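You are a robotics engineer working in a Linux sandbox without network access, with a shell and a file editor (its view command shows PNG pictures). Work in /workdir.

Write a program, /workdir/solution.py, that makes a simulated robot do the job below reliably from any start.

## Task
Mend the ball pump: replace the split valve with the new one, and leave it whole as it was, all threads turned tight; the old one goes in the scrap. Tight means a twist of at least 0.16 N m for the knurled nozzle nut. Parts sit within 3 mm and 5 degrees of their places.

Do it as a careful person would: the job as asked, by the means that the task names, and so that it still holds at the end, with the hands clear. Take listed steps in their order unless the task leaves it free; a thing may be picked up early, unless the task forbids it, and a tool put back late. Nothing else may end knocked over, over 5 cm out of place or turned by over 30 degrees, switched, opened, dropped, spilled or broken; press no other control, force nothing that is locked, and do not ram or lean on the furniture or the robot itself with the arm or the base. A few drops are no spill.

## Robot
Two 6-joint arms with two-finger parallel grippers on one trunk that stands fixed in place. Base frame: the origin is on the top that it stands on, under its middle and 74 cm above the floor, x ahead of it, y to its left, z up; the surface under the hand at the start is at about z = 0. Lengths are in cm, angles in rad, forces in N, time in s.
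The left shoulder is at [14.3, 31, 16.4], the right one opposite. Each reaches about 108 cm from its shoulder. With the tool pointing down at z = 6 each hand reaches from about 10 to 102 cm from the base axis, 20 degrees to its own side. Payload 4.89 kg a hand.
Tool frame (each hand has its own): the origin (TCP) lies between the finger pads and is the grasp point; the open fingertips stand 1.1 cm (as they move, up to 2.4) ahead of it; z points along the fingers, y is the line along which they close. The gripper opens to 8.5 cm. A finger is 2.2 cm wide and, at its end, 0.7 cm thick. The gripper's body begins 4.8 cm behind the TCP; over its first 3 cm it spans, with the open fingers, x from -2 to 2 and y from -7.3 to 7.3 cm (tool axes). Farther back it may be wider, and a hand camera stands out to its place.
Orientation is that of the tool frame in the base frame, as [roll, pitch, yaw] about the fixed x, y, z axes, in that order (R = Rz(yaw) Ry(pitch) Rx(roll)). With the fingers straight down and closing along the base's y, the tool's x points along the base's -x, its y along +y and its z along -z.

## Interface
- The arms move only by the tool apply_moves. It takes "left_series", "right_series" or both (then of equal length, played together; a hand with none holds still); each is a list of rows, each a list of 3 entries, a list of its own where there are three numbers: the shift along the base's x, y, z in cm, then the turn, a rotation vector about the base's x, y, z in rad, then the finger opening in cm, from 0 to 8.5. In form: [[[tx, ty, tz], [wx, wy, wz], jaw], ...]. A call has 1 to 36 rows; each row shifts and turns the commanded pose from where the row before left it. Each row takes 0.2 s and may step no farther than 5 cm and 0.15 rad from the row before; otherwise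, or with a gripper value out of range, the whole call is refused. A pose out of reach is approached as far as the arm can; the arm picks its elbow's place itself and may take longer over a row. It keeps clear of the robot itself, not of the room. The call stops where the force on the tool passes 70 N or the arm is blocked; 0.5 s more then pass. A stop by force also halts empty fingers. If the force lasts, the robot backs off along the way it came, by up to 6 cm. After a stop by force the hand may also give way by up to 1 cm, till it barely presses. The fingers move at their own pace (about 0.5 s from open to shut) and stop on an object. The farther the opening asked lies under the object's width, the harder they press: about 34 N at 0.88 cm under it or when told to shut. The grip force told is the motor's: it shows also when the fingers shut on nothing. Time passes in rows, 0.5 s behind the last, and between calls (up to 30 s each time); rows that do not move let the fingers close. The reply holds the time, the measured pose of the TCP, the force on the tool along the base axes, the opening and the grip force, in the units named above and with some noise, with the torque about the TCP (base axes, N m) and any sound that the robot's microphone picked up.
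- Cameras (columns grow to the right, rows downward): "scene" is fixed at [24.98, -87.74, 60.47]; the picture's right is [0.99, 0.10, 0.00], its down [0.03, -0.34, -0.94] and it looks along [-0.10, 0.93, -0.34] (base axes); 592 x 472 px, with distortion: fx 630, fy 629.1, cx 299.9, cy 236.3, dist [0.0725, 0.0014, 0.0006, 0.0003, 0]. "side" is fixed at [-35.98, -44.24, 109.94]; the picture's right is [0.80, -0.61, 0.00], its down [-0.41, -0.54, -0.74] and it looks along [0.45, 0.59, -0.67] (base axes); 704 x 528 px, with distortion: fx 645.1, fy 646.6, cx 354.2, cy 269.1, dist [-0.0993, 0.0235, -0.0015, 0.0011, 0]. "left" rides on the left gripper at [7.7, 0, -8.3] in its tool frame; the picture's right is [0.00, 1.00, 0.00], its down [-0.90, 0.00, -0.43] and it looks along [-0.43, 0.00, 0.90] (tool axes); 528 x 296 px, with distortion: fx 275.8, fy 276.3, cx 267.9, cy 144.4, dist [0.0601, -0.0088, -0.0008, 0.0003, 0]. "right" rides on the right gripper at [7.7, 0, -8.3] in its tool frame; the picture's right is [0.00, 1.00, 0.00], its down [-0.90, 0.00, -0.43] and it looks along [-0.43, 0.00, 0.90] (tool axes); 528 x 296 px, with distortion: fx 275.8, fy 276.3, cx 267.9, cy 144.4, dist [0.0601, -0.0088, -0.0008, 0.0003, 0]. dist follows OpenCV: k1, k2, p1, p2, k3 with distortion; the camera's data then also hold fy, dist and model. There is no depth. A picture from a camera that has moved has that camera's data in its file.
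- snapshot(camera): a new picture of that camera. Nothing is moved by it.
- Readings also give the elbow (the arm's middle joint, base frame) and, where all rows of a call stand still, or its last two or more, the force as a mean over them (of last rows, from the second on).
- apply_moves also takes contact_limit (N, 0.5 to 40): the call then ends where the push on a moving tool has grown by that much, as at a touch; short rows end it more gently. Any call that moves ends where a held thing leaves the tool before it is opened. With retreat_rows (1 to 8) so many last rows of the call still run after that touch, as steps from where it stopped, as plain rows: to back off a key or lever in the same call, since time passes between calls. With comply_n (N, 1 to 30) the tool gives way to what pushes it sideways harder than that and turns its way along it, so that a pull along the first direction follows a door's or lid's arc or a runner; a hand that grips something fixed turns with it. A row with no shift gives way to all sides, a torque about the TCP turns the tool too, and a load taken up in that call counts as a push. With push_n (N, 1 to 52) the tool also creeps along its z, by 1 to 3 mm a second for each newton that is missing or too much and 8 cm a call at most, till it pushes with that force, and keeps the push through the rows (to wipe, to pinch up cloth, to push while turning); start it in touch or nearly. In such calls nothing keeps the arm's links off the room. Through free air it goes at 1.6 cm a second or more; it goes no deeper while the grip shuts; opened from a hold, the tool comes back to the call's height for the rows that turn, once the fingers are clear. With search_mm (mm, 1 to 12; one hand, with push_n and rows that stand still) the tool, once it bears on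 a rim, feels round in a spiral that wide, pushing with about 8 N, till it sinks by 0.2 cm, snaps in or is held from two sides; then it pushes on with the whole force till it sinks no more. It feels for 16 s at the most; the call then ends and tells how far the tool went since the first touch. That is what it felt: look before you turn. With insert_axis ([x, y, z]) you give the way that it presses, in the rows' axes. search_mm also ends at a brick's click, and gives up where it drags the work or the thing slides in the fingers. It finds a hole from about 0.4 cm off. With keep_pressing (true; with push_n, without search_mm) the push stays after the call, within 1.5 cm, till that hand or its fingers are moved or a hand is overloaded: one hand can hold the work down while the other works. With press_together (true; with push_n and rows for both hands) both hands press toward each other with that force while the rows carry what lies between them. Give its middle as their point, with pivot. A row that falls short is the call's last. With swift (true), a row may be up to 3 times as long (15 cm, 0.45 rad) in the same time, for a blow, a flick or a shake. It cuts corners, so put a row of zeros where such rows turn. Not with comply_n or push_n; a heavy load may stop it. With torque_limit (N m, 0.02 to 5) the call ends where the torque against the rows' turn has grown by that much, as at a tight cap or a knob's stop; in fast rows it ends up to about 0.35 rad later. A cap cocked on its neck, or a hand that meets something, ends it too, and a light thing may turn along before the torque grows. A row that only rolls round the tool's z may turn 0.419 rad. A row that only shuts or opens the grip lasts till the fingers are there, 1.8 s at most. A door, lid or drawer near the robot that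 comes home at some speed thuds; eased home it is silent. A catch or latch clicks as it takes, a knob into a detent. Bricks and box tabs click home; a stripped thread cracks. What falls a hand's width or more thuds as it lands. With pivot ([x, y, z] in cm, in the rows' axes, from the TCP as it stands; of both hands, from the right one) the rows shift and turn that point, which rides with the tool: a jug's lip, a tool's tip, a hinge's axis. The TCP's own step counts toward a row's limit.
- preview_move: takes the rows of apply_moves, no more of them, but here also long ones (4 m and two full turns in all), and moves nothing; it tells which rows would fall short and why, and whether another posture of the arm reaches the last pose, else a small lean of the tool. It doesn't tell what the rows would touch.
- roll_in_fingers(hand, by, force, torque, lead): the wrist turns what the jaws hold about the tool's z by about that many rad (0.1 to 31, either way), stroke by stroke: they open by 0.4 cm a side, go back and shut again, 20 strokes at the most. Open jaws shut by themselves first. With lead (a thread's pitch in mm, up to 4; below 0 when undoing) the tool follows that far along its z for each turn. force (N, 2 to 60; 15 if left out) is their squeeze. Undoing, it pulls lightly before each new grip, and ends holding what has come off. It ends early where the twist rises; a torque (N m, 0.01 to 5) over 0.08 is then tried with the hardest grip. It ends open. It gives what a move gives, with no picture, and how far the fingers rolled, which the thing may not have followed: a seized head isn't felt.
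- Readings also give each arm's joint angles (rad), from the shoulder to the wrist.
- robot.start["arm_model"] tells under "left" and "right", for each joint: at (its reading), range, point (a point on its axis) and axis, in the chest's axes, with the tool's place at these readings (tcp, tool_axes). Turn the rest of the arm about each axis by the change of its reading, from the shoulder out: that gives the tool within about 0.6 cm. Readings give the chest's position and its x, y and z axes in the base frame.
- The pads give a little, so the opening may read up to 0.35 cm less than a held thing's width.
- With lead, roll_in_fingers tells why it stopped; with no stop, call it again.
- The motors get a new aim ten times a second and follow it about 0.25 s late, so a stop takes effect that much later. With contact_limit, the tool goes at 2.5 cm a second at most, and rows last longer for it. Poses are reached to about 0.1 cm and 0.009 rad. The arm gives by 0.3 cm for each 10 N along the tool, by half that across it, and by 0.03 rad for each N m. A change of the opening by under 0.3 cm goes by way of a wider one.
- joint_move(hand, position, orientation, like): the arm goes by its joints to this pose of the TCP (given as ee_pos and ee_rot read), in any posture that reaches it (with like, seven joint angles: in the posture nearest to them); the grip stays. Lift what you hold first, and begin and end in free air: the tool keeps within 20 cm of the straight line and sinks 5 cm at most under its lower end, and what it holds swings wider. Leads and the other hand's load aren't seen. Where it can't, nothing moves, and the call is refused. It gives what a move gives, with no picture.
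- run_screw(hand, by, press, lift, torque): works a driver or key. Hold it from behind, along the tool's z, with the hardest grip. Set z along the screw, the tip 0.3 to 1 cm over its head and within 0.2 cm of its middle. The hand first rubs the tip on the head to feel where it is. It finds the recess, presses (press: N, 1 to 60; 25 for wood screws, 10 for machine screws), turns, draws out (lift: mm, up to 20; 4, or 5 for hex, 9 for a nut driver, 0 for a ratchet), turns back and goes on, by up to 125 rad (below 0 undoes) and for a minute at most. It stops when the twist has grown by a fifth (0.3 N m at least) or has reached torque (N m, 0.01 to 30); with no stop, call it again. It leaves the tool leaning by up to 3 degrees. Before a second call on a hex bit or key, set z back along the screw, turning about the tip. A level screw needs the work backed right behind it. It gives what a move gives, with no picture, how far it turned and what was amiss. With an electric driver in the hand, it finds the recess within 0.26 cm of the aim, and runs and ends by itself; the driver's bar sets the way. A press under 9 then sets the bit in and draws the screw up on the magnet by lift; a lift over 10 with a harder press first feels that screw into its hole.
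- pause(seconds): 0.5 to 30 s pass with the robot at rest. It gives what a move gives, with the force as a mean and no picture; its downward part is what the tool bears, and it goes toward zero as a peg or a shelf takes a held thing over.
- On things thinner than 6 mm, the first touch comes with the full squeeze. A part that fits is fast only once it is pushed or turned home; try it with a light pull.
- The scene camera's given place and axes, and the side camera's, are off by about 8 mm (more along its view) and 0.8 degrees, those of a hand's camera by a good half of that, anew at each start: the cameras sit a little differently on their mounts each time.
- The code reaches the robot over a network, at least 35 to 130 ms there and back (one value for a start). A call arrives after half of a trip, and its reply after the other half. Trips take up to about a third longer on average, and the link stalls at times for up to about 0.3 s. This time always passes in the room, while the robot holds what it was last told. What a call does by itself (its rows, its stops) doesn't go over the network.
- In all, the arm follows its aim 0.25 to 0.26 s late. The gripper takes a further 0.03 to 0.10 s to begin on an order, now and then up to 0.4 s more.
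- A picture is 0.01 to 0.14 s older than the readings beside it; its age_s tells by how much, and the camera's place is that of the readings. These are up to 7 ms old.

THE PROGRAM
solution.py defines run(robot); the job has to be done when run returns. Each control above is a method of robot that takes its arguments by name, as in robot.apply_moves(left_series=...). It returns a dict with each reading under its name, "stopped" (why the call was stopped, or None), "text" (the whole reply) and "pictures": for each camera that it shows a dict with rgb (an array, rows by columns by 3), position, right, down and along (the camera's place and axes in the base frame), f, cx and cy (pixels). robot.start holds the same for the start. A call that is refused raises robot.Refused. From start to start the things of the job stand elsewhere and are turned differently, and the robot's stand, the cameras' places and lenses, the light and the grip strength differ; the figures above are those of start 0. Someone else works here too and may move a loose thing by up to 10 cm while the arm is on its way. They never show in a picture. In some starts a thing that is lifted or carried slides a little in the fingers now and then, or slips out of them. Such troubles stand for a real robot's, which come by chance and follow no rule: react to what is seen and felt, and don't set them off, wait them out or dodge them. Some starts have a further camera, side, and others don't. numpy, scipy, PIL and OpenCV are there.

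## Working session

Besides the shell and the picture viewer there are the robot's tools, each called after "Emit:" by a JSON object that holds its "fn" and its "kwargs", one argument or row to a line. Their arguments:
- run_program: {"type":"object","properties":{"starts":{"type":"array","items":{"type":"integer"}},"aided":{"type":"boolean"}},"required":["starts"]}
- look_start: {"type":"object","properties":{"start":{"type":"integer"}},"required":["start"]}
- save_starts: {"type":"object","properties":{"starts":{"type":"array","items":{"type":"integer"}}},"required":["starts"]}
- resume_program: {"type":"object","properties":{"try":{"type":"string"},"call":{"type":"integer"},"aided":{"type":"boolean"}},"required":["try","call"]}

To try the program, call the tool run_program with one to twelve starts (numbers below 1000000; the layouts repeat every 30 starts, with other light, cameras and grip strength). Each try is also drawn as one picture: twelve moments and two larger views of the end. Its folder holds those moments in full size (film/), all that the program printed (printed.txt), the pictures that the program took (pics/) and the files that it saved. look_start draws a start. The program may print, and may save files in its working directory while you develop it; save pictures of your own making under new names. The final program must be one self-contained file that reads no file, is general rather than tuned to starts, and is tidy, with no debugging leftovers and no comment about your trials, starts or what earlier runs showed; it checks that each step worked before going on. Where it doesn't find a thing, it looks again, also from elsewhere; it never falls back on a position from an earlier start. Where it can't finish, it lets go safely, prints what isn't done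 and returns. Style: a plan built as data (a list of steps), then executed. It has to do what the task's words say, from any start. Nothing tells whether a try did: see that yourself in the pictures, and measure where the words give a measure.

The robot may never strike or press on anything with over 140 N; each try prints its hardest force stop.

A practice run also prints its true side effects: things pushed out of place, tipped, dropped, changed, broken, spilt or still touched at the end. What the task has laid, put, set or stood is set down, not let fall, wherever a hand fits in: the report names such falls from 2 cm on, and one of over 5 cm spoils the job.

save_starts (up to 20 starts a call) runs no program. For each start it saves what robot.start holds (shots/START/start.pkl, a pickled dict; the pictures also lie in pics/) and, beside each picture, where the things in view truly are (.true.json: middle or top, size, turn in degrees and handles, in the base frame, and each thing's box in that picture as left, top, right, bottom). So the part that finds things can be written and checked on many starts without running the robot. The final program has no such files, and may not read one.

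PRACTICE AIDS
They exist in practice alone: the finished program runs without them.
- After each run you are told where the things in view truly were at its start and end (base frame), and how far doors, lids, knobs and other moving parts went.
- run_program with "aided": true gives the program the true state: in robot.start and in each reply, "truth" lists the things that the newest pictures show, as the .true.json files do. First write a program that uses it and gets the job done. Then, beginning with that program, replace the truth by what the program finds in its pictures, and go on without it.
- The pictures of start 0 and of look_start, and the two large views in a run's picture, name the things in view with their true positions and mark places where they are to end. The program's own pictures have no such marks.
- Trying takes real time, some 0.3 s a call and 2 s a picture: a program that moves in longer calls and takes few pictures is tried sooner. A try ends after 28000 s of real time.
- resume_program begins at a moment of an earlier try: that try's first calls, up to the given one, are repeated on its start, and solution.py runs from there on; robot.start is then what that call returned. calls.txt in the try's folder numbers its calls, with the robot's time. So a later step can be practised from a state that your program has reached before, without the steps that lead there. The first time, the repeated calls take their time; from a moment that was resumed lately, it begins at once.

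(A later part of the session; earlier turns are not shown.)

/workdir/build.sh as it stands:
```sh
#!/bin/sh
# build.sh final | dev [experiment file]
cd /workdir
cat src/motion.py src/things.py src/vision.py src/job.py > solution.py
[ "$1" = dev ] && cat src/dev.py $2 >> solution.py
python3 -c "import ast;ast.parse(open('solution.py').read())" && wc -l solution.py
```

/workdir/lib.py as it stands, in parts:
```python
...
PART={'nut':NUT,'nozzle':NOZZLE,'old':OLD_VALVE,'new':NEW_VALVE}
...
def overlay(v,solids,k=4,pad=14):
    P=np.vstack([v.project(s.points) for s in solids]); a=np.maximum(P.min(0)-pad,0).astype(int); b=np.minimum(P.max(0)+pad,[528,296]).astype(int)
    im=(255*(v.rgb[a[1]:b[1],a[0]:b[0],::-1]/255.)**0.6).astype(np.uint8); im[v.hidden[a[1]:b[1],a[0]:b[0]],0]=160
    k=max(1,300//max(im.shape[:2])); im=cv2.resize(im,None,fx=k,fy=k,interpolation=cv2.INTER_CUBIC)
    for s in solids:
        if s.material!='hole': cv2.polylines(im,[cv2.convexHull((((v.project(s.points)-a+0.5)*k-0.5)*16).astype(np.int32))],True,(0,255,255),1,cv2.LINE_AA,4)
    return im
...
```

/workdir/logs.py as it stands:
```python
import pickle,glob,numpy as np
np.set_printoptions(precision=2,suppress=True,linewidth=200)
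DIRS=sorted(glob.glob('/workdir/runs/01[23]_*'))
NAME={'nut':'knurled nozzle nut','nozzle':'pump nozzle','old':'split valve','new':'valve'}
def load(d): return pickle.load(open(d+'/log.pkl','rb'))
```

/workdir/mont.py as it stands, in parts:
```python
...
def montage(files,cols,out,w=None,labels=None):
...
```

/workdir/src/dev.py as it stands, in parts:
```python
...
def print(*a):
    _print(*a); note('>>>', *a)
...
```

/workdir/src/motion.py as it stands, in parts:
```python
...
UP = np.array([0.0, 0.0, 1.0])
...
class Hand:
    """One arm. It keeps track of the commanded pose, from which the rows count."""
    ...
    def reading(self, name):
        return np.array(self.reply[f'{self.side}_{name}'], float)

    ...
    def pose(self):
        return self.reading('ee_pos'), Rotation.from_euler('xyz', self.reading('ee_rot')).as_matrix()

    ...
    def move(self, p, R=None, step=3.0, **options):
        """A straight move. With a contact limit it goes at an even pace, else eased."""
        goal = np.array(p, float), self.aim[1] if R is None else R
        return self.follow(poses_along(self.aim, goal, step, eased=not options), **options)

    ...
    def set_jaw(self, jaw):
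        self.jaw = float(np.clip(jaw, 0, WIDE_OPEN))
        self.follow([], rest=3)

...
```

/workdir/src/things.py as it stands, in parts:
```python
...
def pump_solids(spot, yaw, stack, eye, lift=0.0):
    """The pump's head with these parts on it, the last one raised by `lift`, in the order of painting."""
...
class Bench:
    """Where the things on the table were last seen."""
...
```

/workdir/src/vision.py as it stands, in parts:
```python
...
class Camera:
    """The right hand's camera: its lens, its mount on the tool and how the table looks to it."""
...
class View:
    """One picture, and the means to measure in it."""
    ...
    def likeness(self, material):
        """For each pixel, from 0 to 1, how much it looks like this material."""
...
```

```bash
cd /workdir && cut -c1-220 runs/014_start17/out.txt | tail -n +38
```

```text
 165.0       roll -12.008 [17.01 19.97 17.19] 5.01 
 203.0       roll -9.425 [17.02 20.01 17.85] 3.33 it has come off its thread and is still held
 204.8       PIC 11 unscrew<g [17.04 19.99 19.57] | new valve [5.7, 12.4, 1.2] t0
 204.8       nozzle_lift  -> -0.18 (0.0s)
 207.2   set_down
 207.2     choose cost 0.00 heading 1.05 lean -0.00 jaw 5.0 room 4.5
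 217.7     PIC 12 check_hold<g [28.97 13.89  9.29] | new valve [5.7, 12.4, 1.2] t0 | nozzle nut [29.0, 13.9, 7.2] t0
 217.7     hold nozzle nut [0.   0.   3.05] lean 0.00 w 3.33 err [0.02 0.02 0.05]
 217.7     is_bare [28.98 13.97  0.  ] [#] -> True (0.0s)
 217.7     lower [28.98 13.97  3.05] #
 222.3       touch True [29.12 13.95  3.02] foot [29.12 13.95 -0.02]
 222.3       let_go
 225.6   inspect
 225.6     choose cost 0.00 heading 1.57 lean 0.36 jaw 6.0 room 7.2
 230.1     PIC 13 look_at<inspect [16.5  18.29 25.5 ] | new valve [5.7, 12.4, 1.2] t0 | nozzle nut [29.1, 14.0, 0.9] t0
 230.1     sight_pump  [split valve, nozzle, nozzle nut] -> [[17.05 19.85  0.  ], -2.30, 0.46209192] (0.7s)
 230.1     sight_pump  [split valve] -> [[17.06 19.98  0.  ], -1.20, -1.0] (0.1s)
 230.1     sight_pump  [new valve] -> [[17.06 19.98  0.  ], -1.20, -1.0] (0.1s)
 230.1     sight_pump  [split valve, nozzle] -> [[17.05 19.95  0.  ], -0.15, 0.8796217] (0.3s)
 230.1 STEP lift the nozzle off and set it aside
 230.1   take_off nozzle
 230.1     choose cost 0.00 heading 1.31 lean -0.00 jaw 4.1 room 3.2
 233.7     PIC 14 grip_on_pump<take_off [17.12 19.8  22.04] | new valve [5.7, 12.4, 1.2] t0 | nozzle nut [29.1, 14.0, 0.9] t0
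 233.7     sight_pump  [split valve, nozzle] -> [[17.  19.9  0. ], -0.15, 0.81951195] (0.2s)
 238.4     hold nozzle [-0.09  0.    3.02] lean 0.00 w 1.88 err [-0.   -0.01  0.05]
 240.2   set_down
 240.2     choose cost 0.00 heading 1.57 lean 0.00 jaw 4.1 room 2.4
 244.9     PIC 15 check_hold<g [ 3.01 19.92  8.98] | new valve [5.7, 12.4, 1.2] t0 | nozzle [3.0, 20.1, 8.4] t0 | nozzle nut [29.1, 14.0, 0.9] t0
 244.9     hold nozzle [-0.09  0.    3.17] lean 0.00 w 1.88 err [ 0.09 -0.01  0.14]
 244.9     is_bare [ 2.98 19.97  0.  ] [#] -> True (0.0s)
 244.9     lower [ 2.98 19.87  3.17] #
 250.6       touch True [ 2.95 19.93  3.01] foot [ 2.96 20.02 -0.16]
 250.6       let_go
 253.9   inspect
 253.9     choose cost 0.00 heading 1.57 lean 0.36 jaw 6.0 room 7.2
 258.0     PIC 16 look_at<inspect [16.63 17.92 25.61] | new valve [5.7, 12.4, 1.2] t0 | nozzle [3.0, 20.0, 2.5] t0 | nozzle nut [29.1, 14.0, 0.9] t0
 258.0     sight_pump  [split valve, nozzle, nozzle nut] -> [[17.03 19.6   0.  ], -2.00, 0.43013364] (0.7s)
 258.0     sight_pump  [split valve] -> [[17.05 19.92  0.  ], -0.10, 0.8982495] (0.1s)
 258.0 STEP put the split valve in the scrap
 258.0   choose cost 0.00 heading 1.05 lean -0.14 jaw 6.0 room 4.2
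 261.6   PIC 17 look_at<views [22.49 36.09 22.88] | new valve [5.7, 12.4, 1.2] t0 | nozzle [3.0, 20.0, 2.5] t0 | nozzle nut [29.1, 14.0, 0.9] t0
 261.6   find_tray  [] -> [[22.91 35.64  0.  ], 1.26] (0.0s)
 261.6   take_off split valve
 261.6     choose cost 0.00 heading 1.31 lean -0.00 jaw 3.2 room 1.9
 265.0     PIC 18 grip_on_pump<take_off [16.99 19.66 21.62] | new valve [5.7, 12.4, 1.2] t0 | nozzle [3.0, 20.0, 2.5] t0 | nozzle nut [29.1, 14.0, 0.9] t0
 265.0     sight_pump  [split valve] -> [[16.97 19.89  0.  ], -0.08, 0.93784934] (0.2s)
 270.7     hold split valve [0.1  0.   3.81] lean -0.00 w 1.42 err [ 0.11 -0.09  0.  ]
 272.4   choose cost 0.00 heading 1.05 lean -0.00 jaw 3.0 room 2.5
 276.9   PIC 19 check_hold<g [22.87 35.81 14.17] | split valve [22.9, 35.8, 11.6] t0 | new valve [5.7, 12.4, 1.2] t0 | nozzle [3.0, 20.0, 2.5] t0 | nozzle nut [29.1, 14.0, 0.9] t0
 276.9   hold split valve [0.1  0.   3.91] lean -0.00 w 1.42 err [0.11 0.03 0.14]
 276.9   find_tray  [#] -> [[22.95 35.72  0.  ], 1.26] (0.0s)
 276.9   lower [22.96 35.73  4.21] #
 282.1     touch True [22.98 35.72  4.23] foot [22.92 35.62  0.32]
 282.1     let_go
 285.5   find split valve
 285.5     choose cost 0.00 heading 1.05 lean 0.03 jaw 6.0 room 3.5
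 286.8     PIC 20 look_at<look_closely [22.75 36.07 12.59] | split valve [23.0, 35.7, 1.6] t0 | new valve [5.7, 12.4, 1.2] t0 | nozzle [3.0, 20.0, 2.5] t0 | nozzle nut [29.1, 14.0, 0.9] t0
 286.8     sight_part  split valve [22.92 35.62  1.52] -> [[0.5993883, Place([23.02 35.71  0.4 ] [0. 0. 1.])]] (0.2s)
 286.8   inspect
 286.8     choose cost 0.00 heading 1.57 lean 0.36 jaw 6.0 room 7.2
 290.2     PIC 21 look_at<inspect [16.8  17.97 25.25] | split valve [23.0, 35.7, 1.6] t0 | new valve [5.7, 12.4, 1.2] t0 | nozzle [3.0, 20.0, 2.5] t0 | nozzle nut [29.1, 14.0, 0.9] t0
 290.2     sight_pump  [nozzle, nozzle nut] -> [[17.03 19.64  0.  ], -2.05, 0.44419006] (0.7s)
 290.2     sight_pump  [split valve] -> [[17.05 19.9   0.  ], -1.05, -0.9194158] (0.1s)
 290.2     sight_pump  [new valve] -> [[17.05 19.9   0.  ], -1.12, -1.0] (0.1s)
 290.2     sight_pump  [nozzle] -> [[17.03 19.9   0.  ], -1.35, 0.054839253] (0.4s)
 290.2     sight_pump  [] -> [[17.05 19.9   0.  ], 0.00, -0.4248479] (0.0s)
 290.2     choose cost 0.00 heading 3.14 lean 0.36 jaw 6.0 room 7.2
 296.6     PIC 22 look_at<inspect [19.01 19.56 25.26] | new valve [5.7, 12.4, 1.2] t0 | nozzle [3.0, 20.0, 2.5] t0 | nozzle nut [29.1, 14.0, 0.9] t0
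 296.6     sight_pump  [nozzle, nozzle nut] -> [[17.3  20.02  0.  ], -2.00, 0.5172478] (0.6s)
 296.6     sight_pump  [split valve] -> [[17.02 20.    0.  ], -1.05, -0.9580041] (0.2s)
 296.6     sight_pump  [new valve] -> [[17.02 20.    0.  ], -1.12, -1.0] (0.2s)
 296.6     sight_pump  [nozzle] -> [[17.03 20.02  0.  ], -1.27, 0.23602794] (0.4s)
 296.6     sight_pump  [] -> [[17.02 20.02  0.  ], 0.00, -0.37398523] (0.1s)
 296.6     choose cost 0.00 heading -0.00 lean 0.36 jaw 6.0 room 7.2
 307.4     PIC 23 look_at<inspect [15.01 20.18 25.3 ] | split valve [23.0, 35.7, 1.6] t0 | new valve [5.7, 12.4, 1.2] t0 | nozzle [3.0, 20.0, 2.5] t0 | nozzle nut [29.1, 14.0, 0.9] t0
 307.4     sight_pump  [nozzle, nozzle nut] -> [[16.72 19.94  0.  ], -2.17, 0.42340624] (0.6s)
 307.4     sight_pump  [split valve] -> [[16.95 19.93  0.  ], -1.05, -0.97826487] (0.1s)
 307.4     sight_pump  [new valve] -> [[16.93 19.94  0.  ], -1.12, -1.0] (0.2s)
 307.4     sight_pump  [nozzle] -> [[16.96 19.93  0.  ], -1.40, 0.09985039] (0.3s)
 307.4     sight_pump  [] -> [[16.92 19.93  0.  ], 0.00, -0.49306348] (0.0s)
 307.4 >>> Setback: the top of the pump does not look as it should.
 307.4 recover
 307.4   let_go
 312.1   inspect
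 312.1     choose cost 0.00 heading 1.57 lean 0.36 jaw 6.0 room 7.2
 317.1     PIC 24 look_at<inspect [16.69 17.75 25.26] | split valve [23.0, 35.7, 1.6] t0 | new valve [5.7, 12.4, 1.2] t0 | nozzle [3.0, 20.0, 2.5] t0 | nozzle nut [29.1, 14.0, 0.9] t0
 317.1     sight_pump  [nozzle, nozzle nut] -> [[17.03 19.67  0.  ], -2.02, 0.46389842] (0.8s)
 317.1     sight_pump  [split valve] -> [[17.05 19.93  0.  ], -1.05, -0.909696] (0.2s)
 317.1     sight_pump  [new valve] -> [[17.05 19.93  0.  ], -1.12, -1.0] (0.2s)
 317.1     sight_pump  [nozzle] -> [[17.03 19.95  0.  ], -1.43, 0.07221387] (0.4s)
 317.1     sight_pump  [] -> [[17.03 19.92  0.  ], 0.00, -0.3627874] (0.1s)
 317.1     choose cost 0.00 heading 3.14 lean 0.36 jaw 6.0 room 7.2
 323.7     PIC 25 look_at<inspect [19.06 19.72 25.38] | new valve [5.7, 12.4, 1.2] t0 | nozzle [3.0, 20.0, 2.5] t0 | nozzle nut [29.1, 14.0, 0.9] t0
 323.7     sight_pump  [nozzle, nozzle nut] -> [[17.3  20.04  0.  ], -2.12, 0.4390647] (0.7s)
 323.7     sight_pump  [split valve] -> [[17.06 20.04  0.  ], -1.05, -0.9859229] (0.2s)
 323.7     sight_pump  [new valve] -> [[17.06 20.04  0.  ], -1.12, -1.0] (0.1s)
 323.7     sight_pump  [nozzle] -> [[17.07 20.03  0.  ], -1.30, 0.2232378] (0.4s)
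 323.7     sight_pump  [] -> [[17.08 20.04  0.  ], 0.00, -0.36972648] (0.1s)
 323.7     choose cost 0.00 heading -0.00 lean 0.36 jaw 6.0 room 7.2
 334.3     PIC 26 look_at<inspect [14.95 20.18 25.31] | split valve [23.0, 35.7, 1.6] t0 | new valve [5.7, 12.4, 1.2] t0 | nozzle [3.0, 20.0, 2.5] t0 | nozzle nut [29.1, 14.0, 0.9] t0
 334.3     sight_pump  [nozzle, nozzle nut] -> [[16.75 19.94  0.  ], -2.22, 0.4518421] (0.6s)
 334.3     sight_pump  [split valve] -> [[16.93 19.94  0.  ], -1.05, -0.97416145] (0.2s)
 334.3     sight_pump  [new valve] -> [[16.93 19.94  0.  ], -1.12, -1.0] (0.2s)
 334.3     sight_pump  [nozzle] -> [[16.93 19.93  0.  ], -1.40, 0.08510714] (0.3s)
 334.3     sight_pump  [] -> [[16.91 19.93  0.  ], 0.00, -0.5203868] (0.0s)
 334.3 >>> Setback: the top of the pump does not look as it should.
 334.3 STEP put the new valve in
 334.3   pick_up new valve
 334.3     find new valve
 334.3       choose cost 0.00 heading -2.62 lean 0.03 jaw 6.0 room 2.5
 346.2       PIC 27 look_at<look_closely [ 5.39 12.03 12.45] | new valve [5.7, 12.4, 1.2] t0 | nozzle [3.0, 20.0, 2.5] t0 | nozzle nut [29.1, 14.0, 0.9] t0
 346.2       sight_part  new valve [ 5.72 12.42  1.2 ] -> [[0.78694487, Place([ 5.72 12.4   0.  ] [0. 0. 1.])]] (0.2s)
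 346.2     choose cost 0.60 heading 1.31 lean -0.20 jaw 3.2 room 3.1
 354.0     PIC 28 pick_up<g [ 5.87 12.69 11.99] | new valve [5.7, 12.4, 1.2] t0 | nozzle [3.0, 20.0, 2.5] t0 | nozzle nut [29.1, 14.0, 0.9] t0
 354.0     check_place  new valve Place([ 5.72 12.4   0.  ] [0. 0. 1.]) -> Place([ 5.74 12.38  0.  ] [0. 0. 1.]) (0.0s)
 355.4     PIC 29 pick_up<g [ 5.94 12.8   7.04] | new valve [5.7, 12.4, 1.2] t0 | nozzle [3.0, 20.0, 2.5] t0 | nozzle nut [29.1, 14.0, 0.9] t0
 355.4     check_place  new valve Place([ 5.74 12.38  0.  ] [0. 0. 1.]) -> Place([ 5.72 12.34  0.  ] [0. 0. 1.]) (0.0s)
 359.6     hold new valve [-0.28  0.    3.73] lean -0.20 w 1.4 err [ 0.05 -0.08  0.01]
 361.2   choose cost 0.00 heading 1.31 lean -0.20 jaw 2.4 room 7.7
 365.1   PIC 30 check_hold<g [17.1  20.29 21.3 ] | split valve [23.0, 35.7, 1.6] t0 | nozzle [3.0, 20.0, 2.5] t0 | nozzle nut [29.1, 14.0, 0.9] t0
 365.1   hold new valve [-0.28  0.    3.93] lean -0.20 w 1.4 err [-0.03  0.02  0.2 ]
 365.1   sight_pump  [] [#] -> [[16.97 19.94  0.  ], 0.00, 0.94549423] (0.0s)
 370.4   touch True [17.1  20.46 17.33] foot [16.98 19.96 13.42]
 370.4   let_go
 373.7   inspect
 373.7     choose cost 0.00 heading 1.57 lean 0.36 jaw 6.0 room 7.2
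 376.2     PIC 31 look_at<inspect [16.52 17.89 25.41] | split valve [23.0, 35.7, 1.6] t0 | nozzle [3.0, 20.0, 2.5] t0 | nozzle nut [29.1, 14.0, 0.9] t0
 376.2     sight_pump  [nozzle, nozzle nut] -> [[17.02 19.62  0.  ], -2.00, 0.45949075] (0.7s)
 376.2     sight_pump  [split valve] -> [[17.02 19.88  0.  ], -1.15, -1.0] (0.2s)
 376.2     sight_pump  [new valve] -> [[17.02 19.87  0.  ], -0.08, 0.89819974] (0.1s)
 376.2 STEP put the nozzle back
 376.2   pick_up nozzle
 376.2     find nozzle
 376.2       choose cost 0.00 heading 1.57 lean 0.03 jaw 6.0 room 3.5
 381.1       PIC 32 look_at<look_closely [ 2.68 20.19 12.37] | split valve [23.0, 35.7, 1.6] t0 | nozzle [3.0, 20.0, 2.5] t0 | nozzle nut [29.1, 14.0, 0.9] t0
 381.1       sight_part  nozzle [ 2.95 20.02  2.29] -> [[0.8515142, Place([ 2.97 19.99  0.  ] [0. 0. 1.])]] (1.0s)
 381.1     choose cost 0.00 heading 1.31 lean -0.00 jaw 4.1 room 2.5
 383.8     PIC 33 pick_up<g [ 2.93 20.02 10.89] | nozzle [3.0, 20.0, 2.5] t0 | nozzle nut [29.1, 14.0, 0.9] t0
 383.8     check_place  nozzle Place([ 2.97 19.99  0.  ] [0. 0. 1.]) -> Place([ 2.95 20.01  0.  ] [0. 0. 1.]) (0.1s)
 385.3     PIC 34 pick_up<g [ 2.95 20.03  6.27] | nozzle [3.0, 20.0, 2.5] t0 | nozzle nut [29.1, 14.0, 0.9] t0
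 385.3     check_place  nozzle Place([ 2.95 20.01  0.  ] [0. 0. 1.]) -> Place([ 2.95 19.95  0.  ] [0. 0. 1.]) (0.1s)
 390.5     hold nozzle [0.11 0.   2.81] lean -0.00 w 1.89 err [0.06 0.03 0.05]
 392.1   choose cost 0.00 heading 1.31 lean -0.00 jaw 3.3 room 7.1
 396.2   PIC 35 check_hold<g [17.08 19.94 21.72] | nozzle nut [29.1, 14.0, 0.9] t0
 396.2   hold nozzle [0.11 0.   2.86] lean -0.00 w 1.89 err [0.17 0.   0.09]
 396.2   sight_pump  [new valve] [#] -> [[16.97 19.85  0.  ], 0.00, 0.9549875] (0.1s)
 401.6   touch True [17.03 20.   17.59] foot [17.   19.9  14.73]
 401.6   let_go
 405.9   inspect
 405.9     choose cost 0.00 heading 1.57 lean 0.36 jaw 6.0 room 7.2
 407.9     PIC 36 look_at<inspect [16.68 17.77 25.49] | split valve [23.0, 35.7, 1.6] t0 | nozzle nut [29.1, 14.0, 0.9] t0
 407.9     sight_pump  [new valve, nozzle, nozzle nut] -> [[17.01 19.88  0.  ], -2.35, 0.47017843] (0.7s)
 407.9     sight_pump  [split valve] -> [[17.01 19.93  0.  ], -1.20, -1.0] (0.2s)
 407.9     sight_pump  [new valve] -> [[17.01 19.93  0.  ], -1.20, -1.0] (0.2s)
 407.9     sight_pump  [new valve, nozzle] -> [[17.02 19.93  0.  ], -0.08, 0.8735724] (0.4s)
 407.9 STEP put the nut back
 407.9   pick_up nozzle nut
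 407.9     find nozzle nut
 407.9       choose cost 0.00 heading 1.05 lean 0.03 jaw 6.0 room 5.1
 413.7       PIC 37 look_at<look_closely [29.23 14.25 12.67] | split valve [23.0, 35.7, 1.6] t0 | nozzle nut [29.1, 14.0, 0.9] t0
 413.7       sight_part  nozzle nut [29.12 13.95  0.88] -> [[0.66, Place([29.15 13.88  0.  ] [0. 0. 1.])]] (0.2s)
 413.7     choose cost 0.00 heading 1.05 lean -0.00 jaw 5.0 room 4.2
 415.3     PIC 38 pick_up<g [29.02 13.88 10.59] | nozzle nut [29.1, 14.0, 0.9] t0
 415.3     check_place  nozzle nut Place([29.15 13.88  0.  ] [0. 0. 1.]) -> Place([29.15 13.91  0.  ] [0. 0. 1.]) (0.0s)
 416.7     PIC 39 pick_up<g [29.19 13.98  5.94] | nozzle nut [29.1, 14.0, 0.9] t0
 416.7     check_place  nozzle nut Place([29.15 13.91  0.  ] [0. 0. 1.]) -> Place([29.15 13.88  0.  ] [0. 0. 1.]) (0.0s)
 420.9     hold nozzle nut [0.04 0.   2.63] lean -0.00 w 3.33 err [ 0.08 -0.14 -0.  ]
 422.5   choose cost 0.00 heading 1.31 lean -0.00 jaw 4.2 room 6.9
 427.8   PIC 40 check_hold<g [17.06 19.85 25.48] | split valve [23.0, 35.7, 1.6] t0
 427.8   hold nozzle nut [0.04 0.   2.68] lean -0.00 w 3.33 err [0.1  0.02 0.  ]
 427.8   sight_pump  [new valve, nozzle] [#] -> [[17.   19.89  0.  ], 0.00, 0.8988917] (0.1s)
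 436.4   touch True [17.07 20.02 18.54] foot [17.07 19.98 15.86]
 439.8   feel [17.06 20.01 17.39]  it sank and bears again, or is held from two sides; the commanded pose is now the measured one
 439.8   let_go
 443.1   inspect
 443.1     choose cost 0.00 heading 1.57 lean 0.36 jaw 6.0 room 7.2
 445.2     PIC 41 look_at<inspect [16.75 17.96 25.35] | split valve [23.0, 35.7, 1.6] t0
 445.2     sight_pump  [new valve, nozzle, nozzle nut] -> [[17.05 19.92  0.  ], 0.33, 0.8680628] (0.5s)
 445.2 STEP turn the nut tight
 445.2   choose cost 0.00 heading 1.31 lean -0.00 jaw 5.0 room 0.8
 448.0   PIC 42 grip_on_pump<tighten [16.94 20.04 21.46] | split valve [23.0, 35.7, 1.6] t0
 448.0   sight_pump  [new valve, nozzle, nozzle nut] -> [[16.98 19.93  0.  ], 0.20, 0.7534527] (0.4s)
 453.0   hold nozzle nut [-0.07 -0.    2.67] lean 0.00 w 3.32 err [0.07 0.01 0.17]
 454.0   touch True [16.95 19.86 16.89] foot [16.97 19.93 14.22]
 495.6   roll 12.008 [17.12 19.98 16.67] 5.04 
 539.9   roll 6.528 [16.96 20.02 16.73] 4.99 the twist at the wrist rose to the torque asked for
 539.9   let_go
 543.2   inspect
 543.2     choose cost 0.00 heading 1.57 lean 0.36 jaw 6.0 room 7.2
 545.5     PIC 43 look_at<inspect [16.7  17.89 25.42] | split valve [23.0, 35.7, 1.6] t0
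 545.5     sight_pump  [new valve, nozzle, nozzle nut] -> [[17.01 19.94  0.  ], -0.18, 0.8982149] (0.5s)
 545.5 STEP check the scrap and take the hand away
 545.5   choose cost 0.00 heading 1.05 lean -0.14 jaw 6.0 room 4.3
 548.9   PIC 44 look_at<views [22.44 35.72 22.86] | split valve [23.0, 35.7, 1.6] t0
 548.9   find_tray  [] -> [[22.94 35.71  0.  ], 1.26] (0.0s)
 548.9   find split valve
 548.9     choose cost 0.00 heading 1.05 lean 0.03 jaw 6.0 room 3.6
 551.0     PIC 45 look_at<look_closely [23.01 36.21 12.52] | split valve [23.0, 35.7, 1.6] t0
 551.0     sight_part  split valve [23.02 35.71  1.6 ] -> [[0.58384395, Place([23.   35.74  0.4 ] [0. 0. 1.])]] (0.2s)
 554.4 >>> The pump is mended and the split valve is in the scrap.
 554.4 real 733.6941564083099
```

View /workdir/runs/014_start0/film.png

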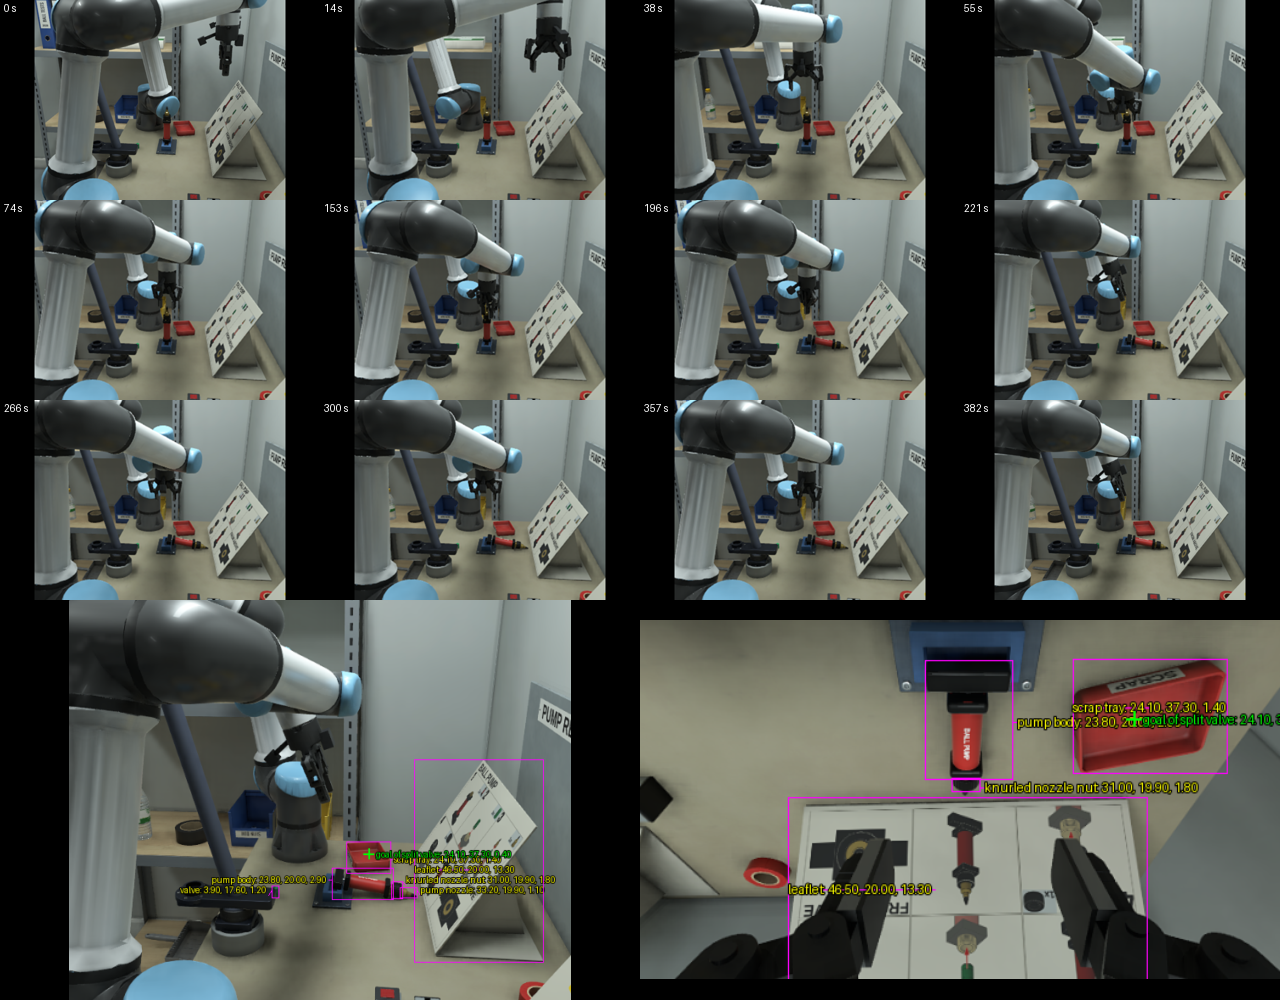

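```bash
cd /workdir && sed -n 1,200p runs/014_start0/calls.txt | cut -c1-200 | grep -n -i -E "roll" | head; grep -h -E "come off" runs/01[23]_*/out.txt | cut -c1-200; cat src/collect.py | sed -n 60,110p
```

```text
38:38 153.4 s roll_in_fingers
40:40 163.5 s roll_in_fingers
45:45 184.7 s roll_in_fingers
47:47 188.4 s roll_in_fingers
49:49 192.2 s roll_in_fingers
51:51 196.0 s roll_in_fingers
   roll it has come off its thread and is still held -2.793 2 [16.82 19.95 17.94] 179.0
   roll it has come off its thread and is still held -2.793 2 [16.9  20.14 17.99] 179.5
   roll it has come off its thread and is still held -2.793 2 [17.27 19.86 17.82] 167.7
   roll it has come off its thread and is still held -2.793 2 [17.04 19.93 17.79] 166.7
   roll it has come off its thread and is still held -2.793 2 [16.99 20.01 18.41] 179.8
   roll it has come off its thread and is still held -2.793 2 [17.   24.87 18.08] 176.8
   roll it has come off its thread and is still held -2.793 2 [17.06 20.05 17.7 ] 180.6
   roll it has come off its thread and is still held -2.793 2 [17.02 19.93 17.97] 180.5
   roll it has come off its thread and is still held -2.793 2 [17.02 19.98 18.01] 180.7
   roll it has come off its thread and is still held -2.793 2 [17.01 20.05 17.76] 177.4
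   roll it has come off its thread and is still held -2.793 2 [17.04 20.08 17.79] 182.6
   roll it has come off its thread and is still held -2.793 2 [16.97 19.86 18.13] 179.8
        if q[0]<-1.2:
            L.follow([(at_height(L.aim[0],z),L.aim[1]) for z in np.linspace(L.aim[0][2],47,5)[1:]]); q=L.reading('joint angles')
            ok=L.sweep_joints([post(-1.9,q[1],q[3]),post(-2.88,0,1.25)])
        else:
            pan=max(q[0],-0.4)
            ok=L.sweep_joints([post(pan,q[1],q[3]),post(pan,-0.3,0.85),post(2.6,-0.3,0.85),post(2.6,0.15,0.9)])
        print('park',ok,L.pose[0],L.stopped)
    def pick(s,k):
        S=SPEC[k]; H=s.H
        for n in range(4):
            c=s.c(k); t=s.T[S['name']]
            if t['tilt']>10: raise Trouble('lying '+k)
            foot=t['foot_top_z'][0]; jaw=S['w']+2.4
            p,R=s.heading(at_height(c,foot+S['tip']+FINGERTIP),jaw,k); H.jaw=jaw
            s.go(p+9*UP,R); s.snap('hover '+k)
            if apart(c,s.c(k))>0.5: print('   moved',k,c,s.c(k)); continue
            H.move(p+3.5*UP,R); s.snap('near '+k)
            if apart(c,s.c(k))>0.5: print('   moved2',k,c,s.c(k)); continue
            H.move(p,R,step=0.5,contact_limit=8); s.snap('open '+k)
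            H.set_jaw(S['w']-1.0); w=H.reading('width')
            if abs(w-S['w'])>0.3: print('   missed',w); H.set_jaw(jaw); H.move(p+12*UP); s.snap('missed'); continue
            s.held=k; s.inhand=((at_height(s.c(k),foot)-H.pose[0])@H.pose[1])*[1,0,1]; s.snap('gripped '+k); return
        raise Trouble('pick')
    def check(s,tag):
        s.snap(tag)
        if s.H.reading('width')<SPEC[s.held]['w']-0.4:
            k=s.held; s.held=None; print('LOST',k,s.H.stopped); s.H.jaw=8.5
            s.go(*view_pose([17,15,0],48,np.pi/2,-0.3)); s.snap('lost'); print(s.T[SPEC[k]['name']]); raise Trouble('lost')
    def put(s,spot):
        H=s.H; k=s.held
        p,R=s.heading(np.array(spot)+(SPEC[k]['tip']+FINGERTIP)*UP,SPEC[k]['w']+2)
        s.go(p+6*UP,R); s.check('above spot '+k); H.move(p+UP,R); H.move(p-0.6*UP,R,step=0.2,contact_limit=3); s.check('down '+k)
        H.set_jaw(SPEC[k]['w']+2); s.held=None; H.move(p+9*UP,R); s.snap('put '+k)
    def spot(s):
        best=None
        for x in np.arange(12,30,2):
            for y in np.arange(-10,12,2):
                p=np.array([x,y,3.]); r=min(gap(np.array([[x,y,z,0] for z in (1,10)]),s.blocks()),9)-0.1*apart(p,[20,5])
                if best is None or r>best[0]: best=(r,at_height(p,0))
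        return best[1]
    def inspect(s,tag):
        for h,lean in ((np.pi/2,0.45),(np.pi/2+1.2,0.2)):
            s.go(*view_pose(at_height(s.pump,15.5),19,h,lean)); s.snap('inspect '+tag)
    def lift(s,z):
        s.H.move(at_height(s.H.aim[0],z),step=0.6,rest=4); print('   F',s.H.reading('force')); s.check('lifted '+s.held)
    def fit(s,k):
        H=s.H; S=SPEC[k]; s.pick(k); H.move(H.aim[0]+5*UP); s.check('lifted '+k)
        R=turn((np.pi/2-np.arctan2(-H.aim[1][1,0],-H.aim[1][0,0]))*UP)@H.aim[1]
        p=at_height(s.pump,S['seat'])-R@s.inhand
        top={'new':14.8,'nozzle':16,'nut':19.7}[k]-S['seat']
        s.go(p+(top+3)*UP,R); s.check('over pump '+k)
```

```bash
cd /workdir && sed -n 30,46p runs/014_start0/calls.txt; cat > e9.py <<'EOF'
def experiment(robot):
    h=Hand(robot,'right'); print(h.pose[0], h.reading('width'))
    h.set_jaw(4.5)
    for k in range(2):
        r=robot.roll_in_fingers(hand='right',by=-12,force=30); h.reply=r; h.aim=h.pose
        print(r['clock'],r.get('fingers rolled'),r['stopped'],h.pose[0],h.reading('width'),r['text'][:300])
        s=robot.snapshot(camera='right'); print([(t['name'],t['centre'],t.get('turn'),t.get('yaw')) for t in s['truth'] if 'n' in t['name']])
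    h.move(h.aim[0]+0.48*UP); h.set_jaw(2.25)
    for k in range(3):
        s=robot.snapshot(camera='right'); print(h.pose[0],robot.pause(seconds=2)['right_force'],[(t['name'],t['centre']) for t in s['truth'] if 'noz' in t['name']])
        h.move(h.aim[0]+0.5*UP,step=0.3)
EOF
./build.sh dev e9.py; cut -c1-220 runs/014_start4/out.txt | grep -n -A24 "STEP put the nut back" | head -60
```

```text
30 70.1 s snapshot
31 70.4 s preview_move
32 73.6 s apply_moves
33 73.6 s snapshot
34 75.3 s apply_moves
35 77.2 s apply_moves
36 78.6 s apply_moves
37 80.0 s apply_moves
38 153.4 s roll_in_fingers
39 154.8 s apply_moves
40 163.5 s roll_in_fingers
41 165.2 s apply_moves
42 165.3 s snapshot
43 166.8 s apply_moves
44 168.2 s apply_moves
45 184.7 s roll_in_fingers
46 186.1 s apply_moves
1496 solution.py
214: 440.2 STEP put the nut back
215- 440.2   pick_up nozzle nut
216- 440.2     find nozzle nut
217- 440.2       choose cost 0.00 heading 1.57 lean 0.03 jaw 6.0 room 4.1
218- 444.5       PIC 41 look_at<look_closely [ 3.37 20.64 12.35] | nozzle nut [3.0, 19.9, 0.9] t0
219- 444.5       sight_part  nozzle nut [ 2.94 19.89  1.01] -> [[0.71, Place([ 2.48 18.93  1.62] [0.54 0.84 0.  ])]] (0.2s)
220- 444.5     choose cost 4.00 heading 1.00 lean -0.00 jaw 5.0 room 2.2
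221- 447.2     PIC 42 pick_up<g [ 2.93 19.65 10.46] | nozzle nut [3.0, 19.9, 0.9] t0
222- 447.2     check_place  nozzle nut Place([ 2.48 18.93  1.62] [0.54 0.84 0.  ]) -> None (0.0s)
223- 448.3     find nozzle nut
224- 448.3       choose cost 0.00 heading 1.57 lean 0.03 jaw 6.0 room 4.0
225- 450.7       PIC 43 look_at<look_closely [ 3.42 20.4  12.5 ] | nozzle nut [3.0, 19.9, 0.9] t0
226- 450.7       sight_part  nozzle nut [ 2.96 19.69  1.62] -> [[0.74, Place([ 2.53 18.95  1.62] [0.46 0.89 0.  ])]] (0.2s)
227- 450.7     choose cost 4.00 heading 1.10 lean -0.00 jaw 5.0 room 2.3
228- 453.3     PIC 44 pick_up<g [ 2.88 19.78 10.53] | nozzle nut [3.0, 19.9, 0.9] t0
229- 453.3     check_place  nozzle nut Place([ 2.53 18.95  1.62] [0.46 0.89 0.  ]) -> None (0.1s)
230- 454.4     find nozzle nut
231- 454.4       choose cost 0.00 heading 1.57 lean 0.03 jaw 6.0 room 4.0
232- 456.6       PIC 45 look_at<look_closely [ 3.43 20.5  12.58] | nozzle nut [3.0, 19.9, 0.9] t0
233- 456.6       sight_part  nozzle nut [ 2.94 19.75  1.62] -> [[0.72, Place([ 2.52 18.95  1.62] [0.46 0.89 0.  ])]] (0.2s)
234- 456.6     choose cost 4.00 heading 1.10 lean -0.00 jaw 5.0 room 2.3
235- 459.2     PIC 46 pick_up<g [ 3.   19.73 10.53] | nozzle nut [3.0, 19.9, 0.9] t0
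236- 459.2     check_place  nozzle nut Place([ 2.52 18.95  1.62] [0.46 0.89 0.  ]) -> None (0.0s)
237- 460.2     find nozzle nut
238- 460.2       choose cost 0.00 heading 1.57 lean 0.03 jaw 6.0 room 4.0
--
254: 473.1 STEP put the nut back
255- 473.1   pick_up nozzle nut
256- 473.1     find nozzle nut
257- 473.1       choose cost 0.00 heading 1.57 lean 0.03 jaw 6.0 room 4.0
258- 477.4       PIC 50 look_at<look_closely [ 3.38 20.47 12.5 ] | nozzle nut [3.0, 19.9, 0.9] t0
259- 477.4       sight_part  nozzle nut [ 2.94 19.71  1.62] -> [[0.71, Place([ 2.53 18.93  1.62] [0.49 0.87 0.  ])]] (0.2s)
260- 477.4     choose cost 4.00 heading 1.06 lean -0.00 jaw 5.0 room 2.3
261- 479.9     PIC 51 pick_up<g [ 2.91 19.8  10.46] | nozzle nut [3.0, 19.9, 0.9] t0
262- 479.9     check_place  nozzle nut Place([ 2.53 18.93  1.62] [0.49 0.87 0.  ]) -> None (0.1s)
263- 480.9     find nozzle nut
264- 480.9       choose cost 0.00 heading 1.57 lean 0.03 jaw 6.0 room 4.0
265- 483.2       PIC 52 look_at<look_closely [ 3.36 20.41 12.52] | nozzle nut [3.0, 19.9, 0.9] t0
266- 483.2       sight_part  nozzle nut [ 2.97 19.72  1.62] -> [[0.75, Place([ 2.49 18.95  1.62] [0.5  0.87 0.  ])]] (0.2s)
267- 483.2     choose cost 4.00 heading 1.05 lean -0.00 jaw 5.0 room 2.3
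268- 485.7     PIC 53 pick_up<g [ 2.92 19.57 10.64] | nozzle nut [3.0, 19.9, 0.9] t0
269- 485.7     check_place  nozzle nut Place([ 2.49 18.95  1.62] [0.5  0.87 0.  ]) -> None (0.1s)
270- 486.8     find nozzle nut
271- 486.8       choose cost 0.00 heading 1.57 lean 0.03 jaw 6.0 room 4.0
272- 489.1       PIC 54 look_at<look_closely [ 3.36 20.48 12.5 ] | nozzle nut [3.0, 19.9, 0.9] t0
273- 489.1       sight_part  nozzle nut [ 2.94 19.73  1.62] -> [[0.73, Place([ 2.56 18.94  1.62] [0.44 0.9  0.  ])]] (0.2s)
274- 489.1     choose cost 4.00 heading 1.11 lean -0.00 jaw 5.0 room 2.3
275- 491.4     PIC 55 pick_up<g [ 2.98 19.78 10.56] | nozzle nut [3.0, 19.9, 0.9] t0
276- 491.4     check_place  nozzle nut Place([ 2.56 18.94  1.62] [0.44 0.9  0.  ]) -> None (0.1s)
277- 492.4     find nozzle nut
278- 492.4       choose cost 0.00 heading 1.57 lean 0.03 jaw 6.0 room 4.0
--
294: 504.9 STEP put the nut back
295- 504.9   pick_up nozzle nut
296- 504.9     find nozzle nut
297- 504.9       choose cost 0.00 heading 1.57 lean 0.03 jaw 6.0 room 4.0
298- 509.3       PIC 59 look_at<look_closely [ 3.42 20.53 12.5 ] | nozzle nut [3.0, 19.9, 0.9] t0
299- 509.3       sight_part  nozzle nut [ 2.97 19.74  1.62] -> [[0.71, Place([ 2.55 18.92  1.62] [0.47 0.88 0.  ])]] (0.2s)
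300- 509.3     choose cost 4.00 heading 1.09 lean -0.00 jaw 5.0 room 2.3
301- 511.9     PIC 60 pick_up<g [ 3.03 19.67 10.59] | nozzle nut [3.0, 19.9, 0.9] t0
```

Emit:
{"fn": "resume_program", "kwargs": {
  "try": "014_start0",
  "call": 36,
  "aided": true
}}

```text
start 0: the program ran to its end; ended at 202 s after 16 calls; force stops 0; side effects: pump nut is still touched; picture: runs/015_start0/film.png
truly, at the start (base frame, cm): valve middle [3.9, 17.6, 1.2], turned 80.0 degrees; pump nozzle middle [17.0, 20.0, 17.3], turned -90.0 degrees; knurled nozzle nut middle [17.0, 20.0, 14.8], turned -90.0 degrees; scrap top [24.1, 37.3, 0.4], turned -75.0 degrees; leaflet middle [44.9, 20.0, 13.3], turned -89.0 degrees; pump body middle [17.0, 20.0, 7.9], turned -90.0 degrees
truly, at the end (base frame, cm): valve middle [3.9, 17.6, 1.2], turned 80.0 degrees; pump nozzle middle [17.0, 20.0, 17.3], turned -90.0 degrees; knurled nozzle nut middle [17.0, 20.0, 16.7], turned -153.0 degrees; scrap top [24.1, 37.3, 0.4], turned -75.0 degrees; pump body middle [17.0, 20.0, 7.9], turned -90.0 degrees; scrap tray middle [24.1, 37.3, 1.4], turned -75.0 degrees; leaflet middle [44.9, 20.0, 13.3], turned -89.0 degrees
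[16.89 19.9  16.49] 3.31
145.2 -12.008 None [16.99 19.99 16.89] 5.04 clock: 145.2
left_ee_pos: [-44.04, 27.34, 53.9]
left_ee_rot: [3.141, -0.003, -0.105]
left_force: [0.0, 0.1, 1.3]
left_mean force: [0.15, 0.04, -0.02]
left_ft_torque: [0.01, 0.02, 0.0]
left_width: 8.49
left_grasp_force: 0.0
left_joint angles: [2.597, 0.155, 0.0, 0.887, 1.04, 1.573, -0.649]
left_elbow
[('pump nozzle', [17.0, 20.0, 17.3], None, -91.0), ('knurled nozzle nut', [17.0, 20.0, 15.1], None, -122.0)]
187.9 -12.008 None [17.03 19.95 17.24] 5.04 clock: 187.9
left_ee_pos: [-44.04, 27.34, 53.9]
left_ee_rot: [3.141, -0.003, -0.105]
left_force: [-0.6, 0.0, 1.1]
left_mean force: [-0.12, -0.13, -0.24]
left_ft_torque: [0.0, -0.02, -0.03]
left_width: 8.49
left_grasp_force: 0.1
left_joint angles: [2.597, 0.155, 0.0, 0.887, 1.04, 1.573, -0.649]
left_
[('pump nozzle', [17.0, 20.0, 17.3], None, -90.0), ('knurled nozzle nut', [17.0, 20.0, 15.3], None, -153.0)]
[17.04 19.98 17.79] [0.7, 0.4, -0.2] [('pump nozzle', [17.0, 20.0, 17.3]), ('knurled nozzle nut', [17.0, 20.0, 15.3])]
[17.03 19.97 18.2 ] [0.4, 0.5, 0.8] [('pump nozzle', [17.0, 20.0, 17.3]), ('knurled nozzle nut', [17.0, 20.0, 15.7])]
[17.02 19.95 18.77] [-0.4, 0.7, 0.1] [('pump nozzle', [17.0, 20.0, 17.3]), ('knurled nozzle nut', [17.0, 20.0, 16.2])]
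```

```bash
cd /workdir && cat mont.py crop.py; python3 - <<'EOF'
import pickle,cv2,numpy as np
from mont import montage
L=pickle.load(open('runs/014_start4/log.pkl','rb')); M=pickle.load(open('runs/014_start17/log.pkl','rb'))
ims=[L[41],L[42],M[37],M[38],M[21],M[22]]
montage([(255*(l['pic']['rgb'][:,:,::-1]/255.)**0.7).astype(np.uint8) for l in ims],2,'v/a.png',700,[l['tag'] for l in ims])
EOF
```

```text
import sys,cv2,numpy as np
def montage(files,cols,out,w=None,labels=None):
    ims=[cv2.imread(f) if isinstance(f,str) else f for f in files]
    if w: ims=[cv2.resize(i,(w,int(i.shape[0]*w/i.shape[1])),interpolation=cv2.INTER_AREA if w<i.shape[1] else cv2.INTER_CUBIC) for i in ims]
    H=max(i.shape[0] for i in ims);W=max(i.shape[1] for i in ims)
    rows=(len(ims)+cols-1)//cols
    M=np.zeros((rows*H,cols*W,3),np.uint8)
    for k,i in enumerate(ims):
        y,x=(k//cols)*H,(k%cols)*W
        M[y:y+i.shape[0],x:x+i.shape[1]]=i
        if labels: cv2.putText(M,str(labels[k]),(x+3,y+14),0,0.5,(0,255,255),1)
    cv2.imwrite(out,M)
if __name__=='__main__':
    montage(sys.argv[4:],int(sys.argv[2]),sys.argv[1],int(sys.argv[3]) or None,[f.split('/')[-1][:-4] for f in sys.argv[4:]])
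import sys,cv2
from mont import montage
out,cols,x0,y0,x1,y1,k=sys.argv[1],*map(int,sys.argv[2:8])
fs=sys.argv[8:]
montage([cv2.resize(cv2.imread(f)[y0:y1,x0:x1],None,fx=k,fy=k,interpolation=cv2.INTER_CUBIC) for f in fs],cols,out,None,[f.split('/')[-1][:-4] for f in fs])
```

View /workdir/v/a.png

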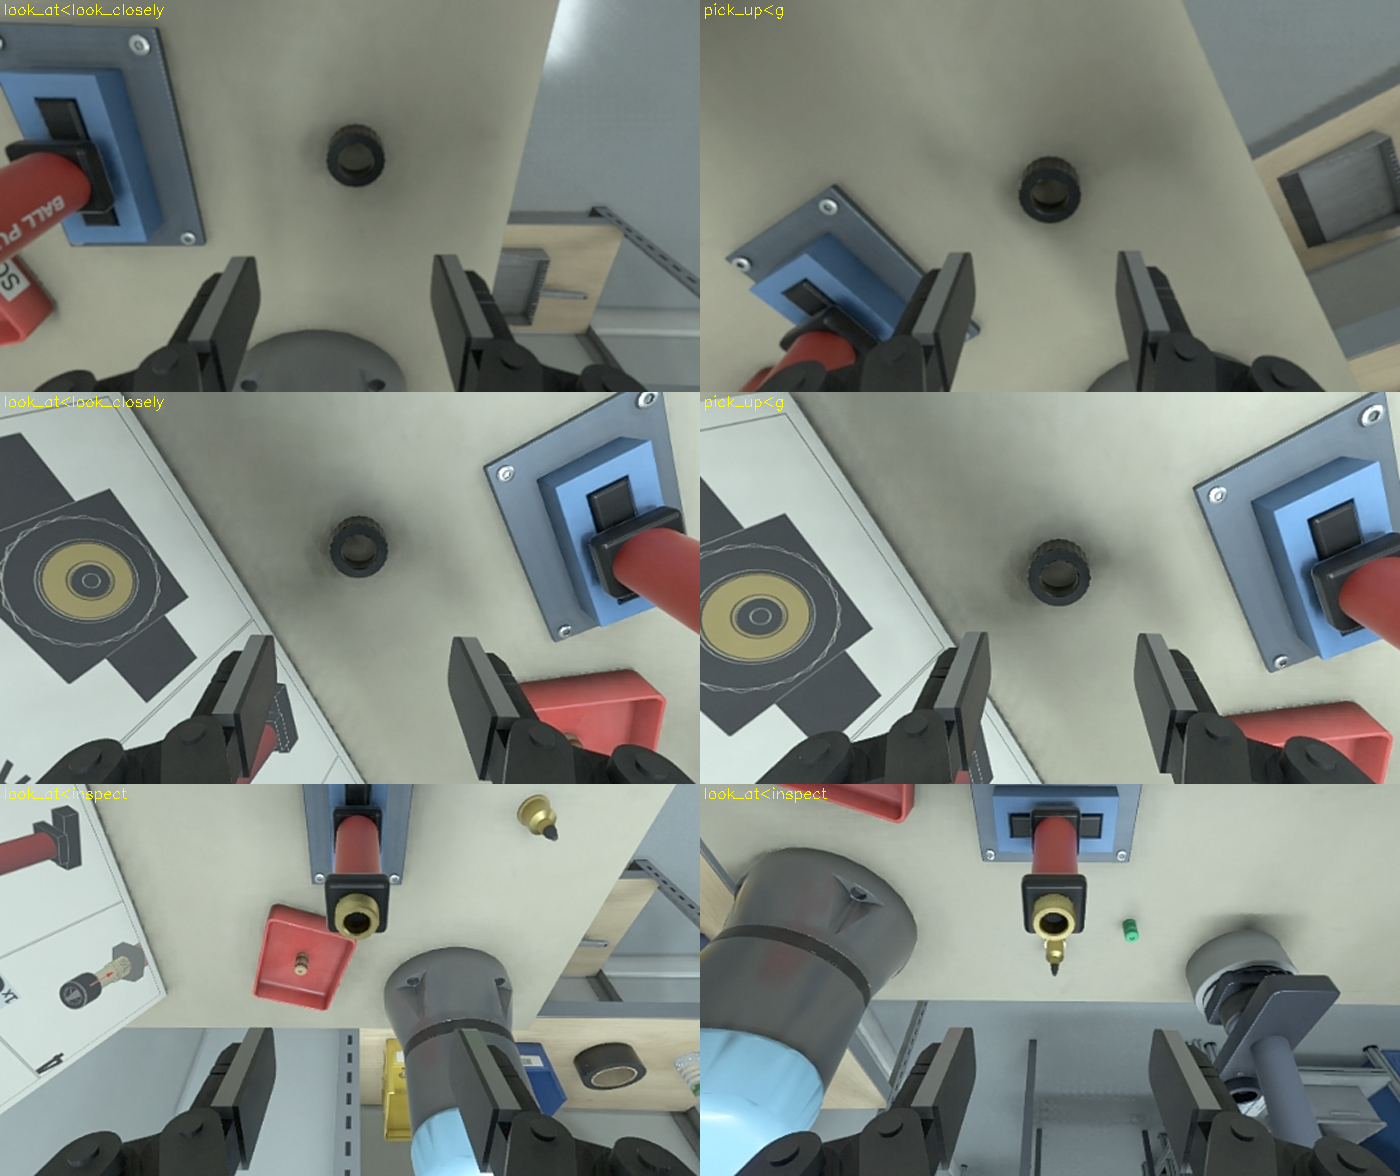

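```bash
cd /workdir && ls runs | tail -4
```

```text
014_start0
014_start17
014_start4
015_start0
```

```bash
cd /workdir && cat >> lib.py <<'EOF'
def newview(l):
    cam=Camera(l['pic'],l['pose']); cam.place,cam.axes=l['mount']; cam.table=l['table']; return View(cam,l['pic']['rgb'],l['pose'],l['jaw'])
BYNAME={p.name:p for p in PART.values()}
def newbench(l):
    b=Bench(); b.__dict__.update(l['bench']); b.stack=[BYNAME[n] for n in b.stack]; return b
EOF
python3 - <<'EOF'
exec(open('lib.py').read())
ims=[]
for d in ('runs/014_start17','runs/014_start4'):
    L=load(d)
    k=[i for i,l in enumerate(L) if 'inspect' in l['tag'] and l['bench']['stack']==['nozzle','nozzle nut']][:3]
    for i in k:
        v=newview(L[i]); s=pump_solids([17,19.93,0],1.57,[],v.eye)
        a=overlay(v,s[1:]); ims.append(a)
        v2=newview(L[i]); v2.rgb=(255*np.dstack([v.likeness('brass'),v.likeness('black'),0*v.likeness('black')])).astype(np.uint8); ims.append(overlay(v2,s[1:]))
montage(ims,4,'v/a.png')
import json,glob
from collections import Counter
C=Counter()
for f in glob.glob('shots/*/pics/*.true.json'):
    J=json.load(open(f)); J=J if isinstance(J,list) else J.get('things',J)
    for t in J:
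        if t['name']=='valve': C[t.get('tilt')]+=1
print(C)
EOF
```

```text
Counter({0: 120})
```

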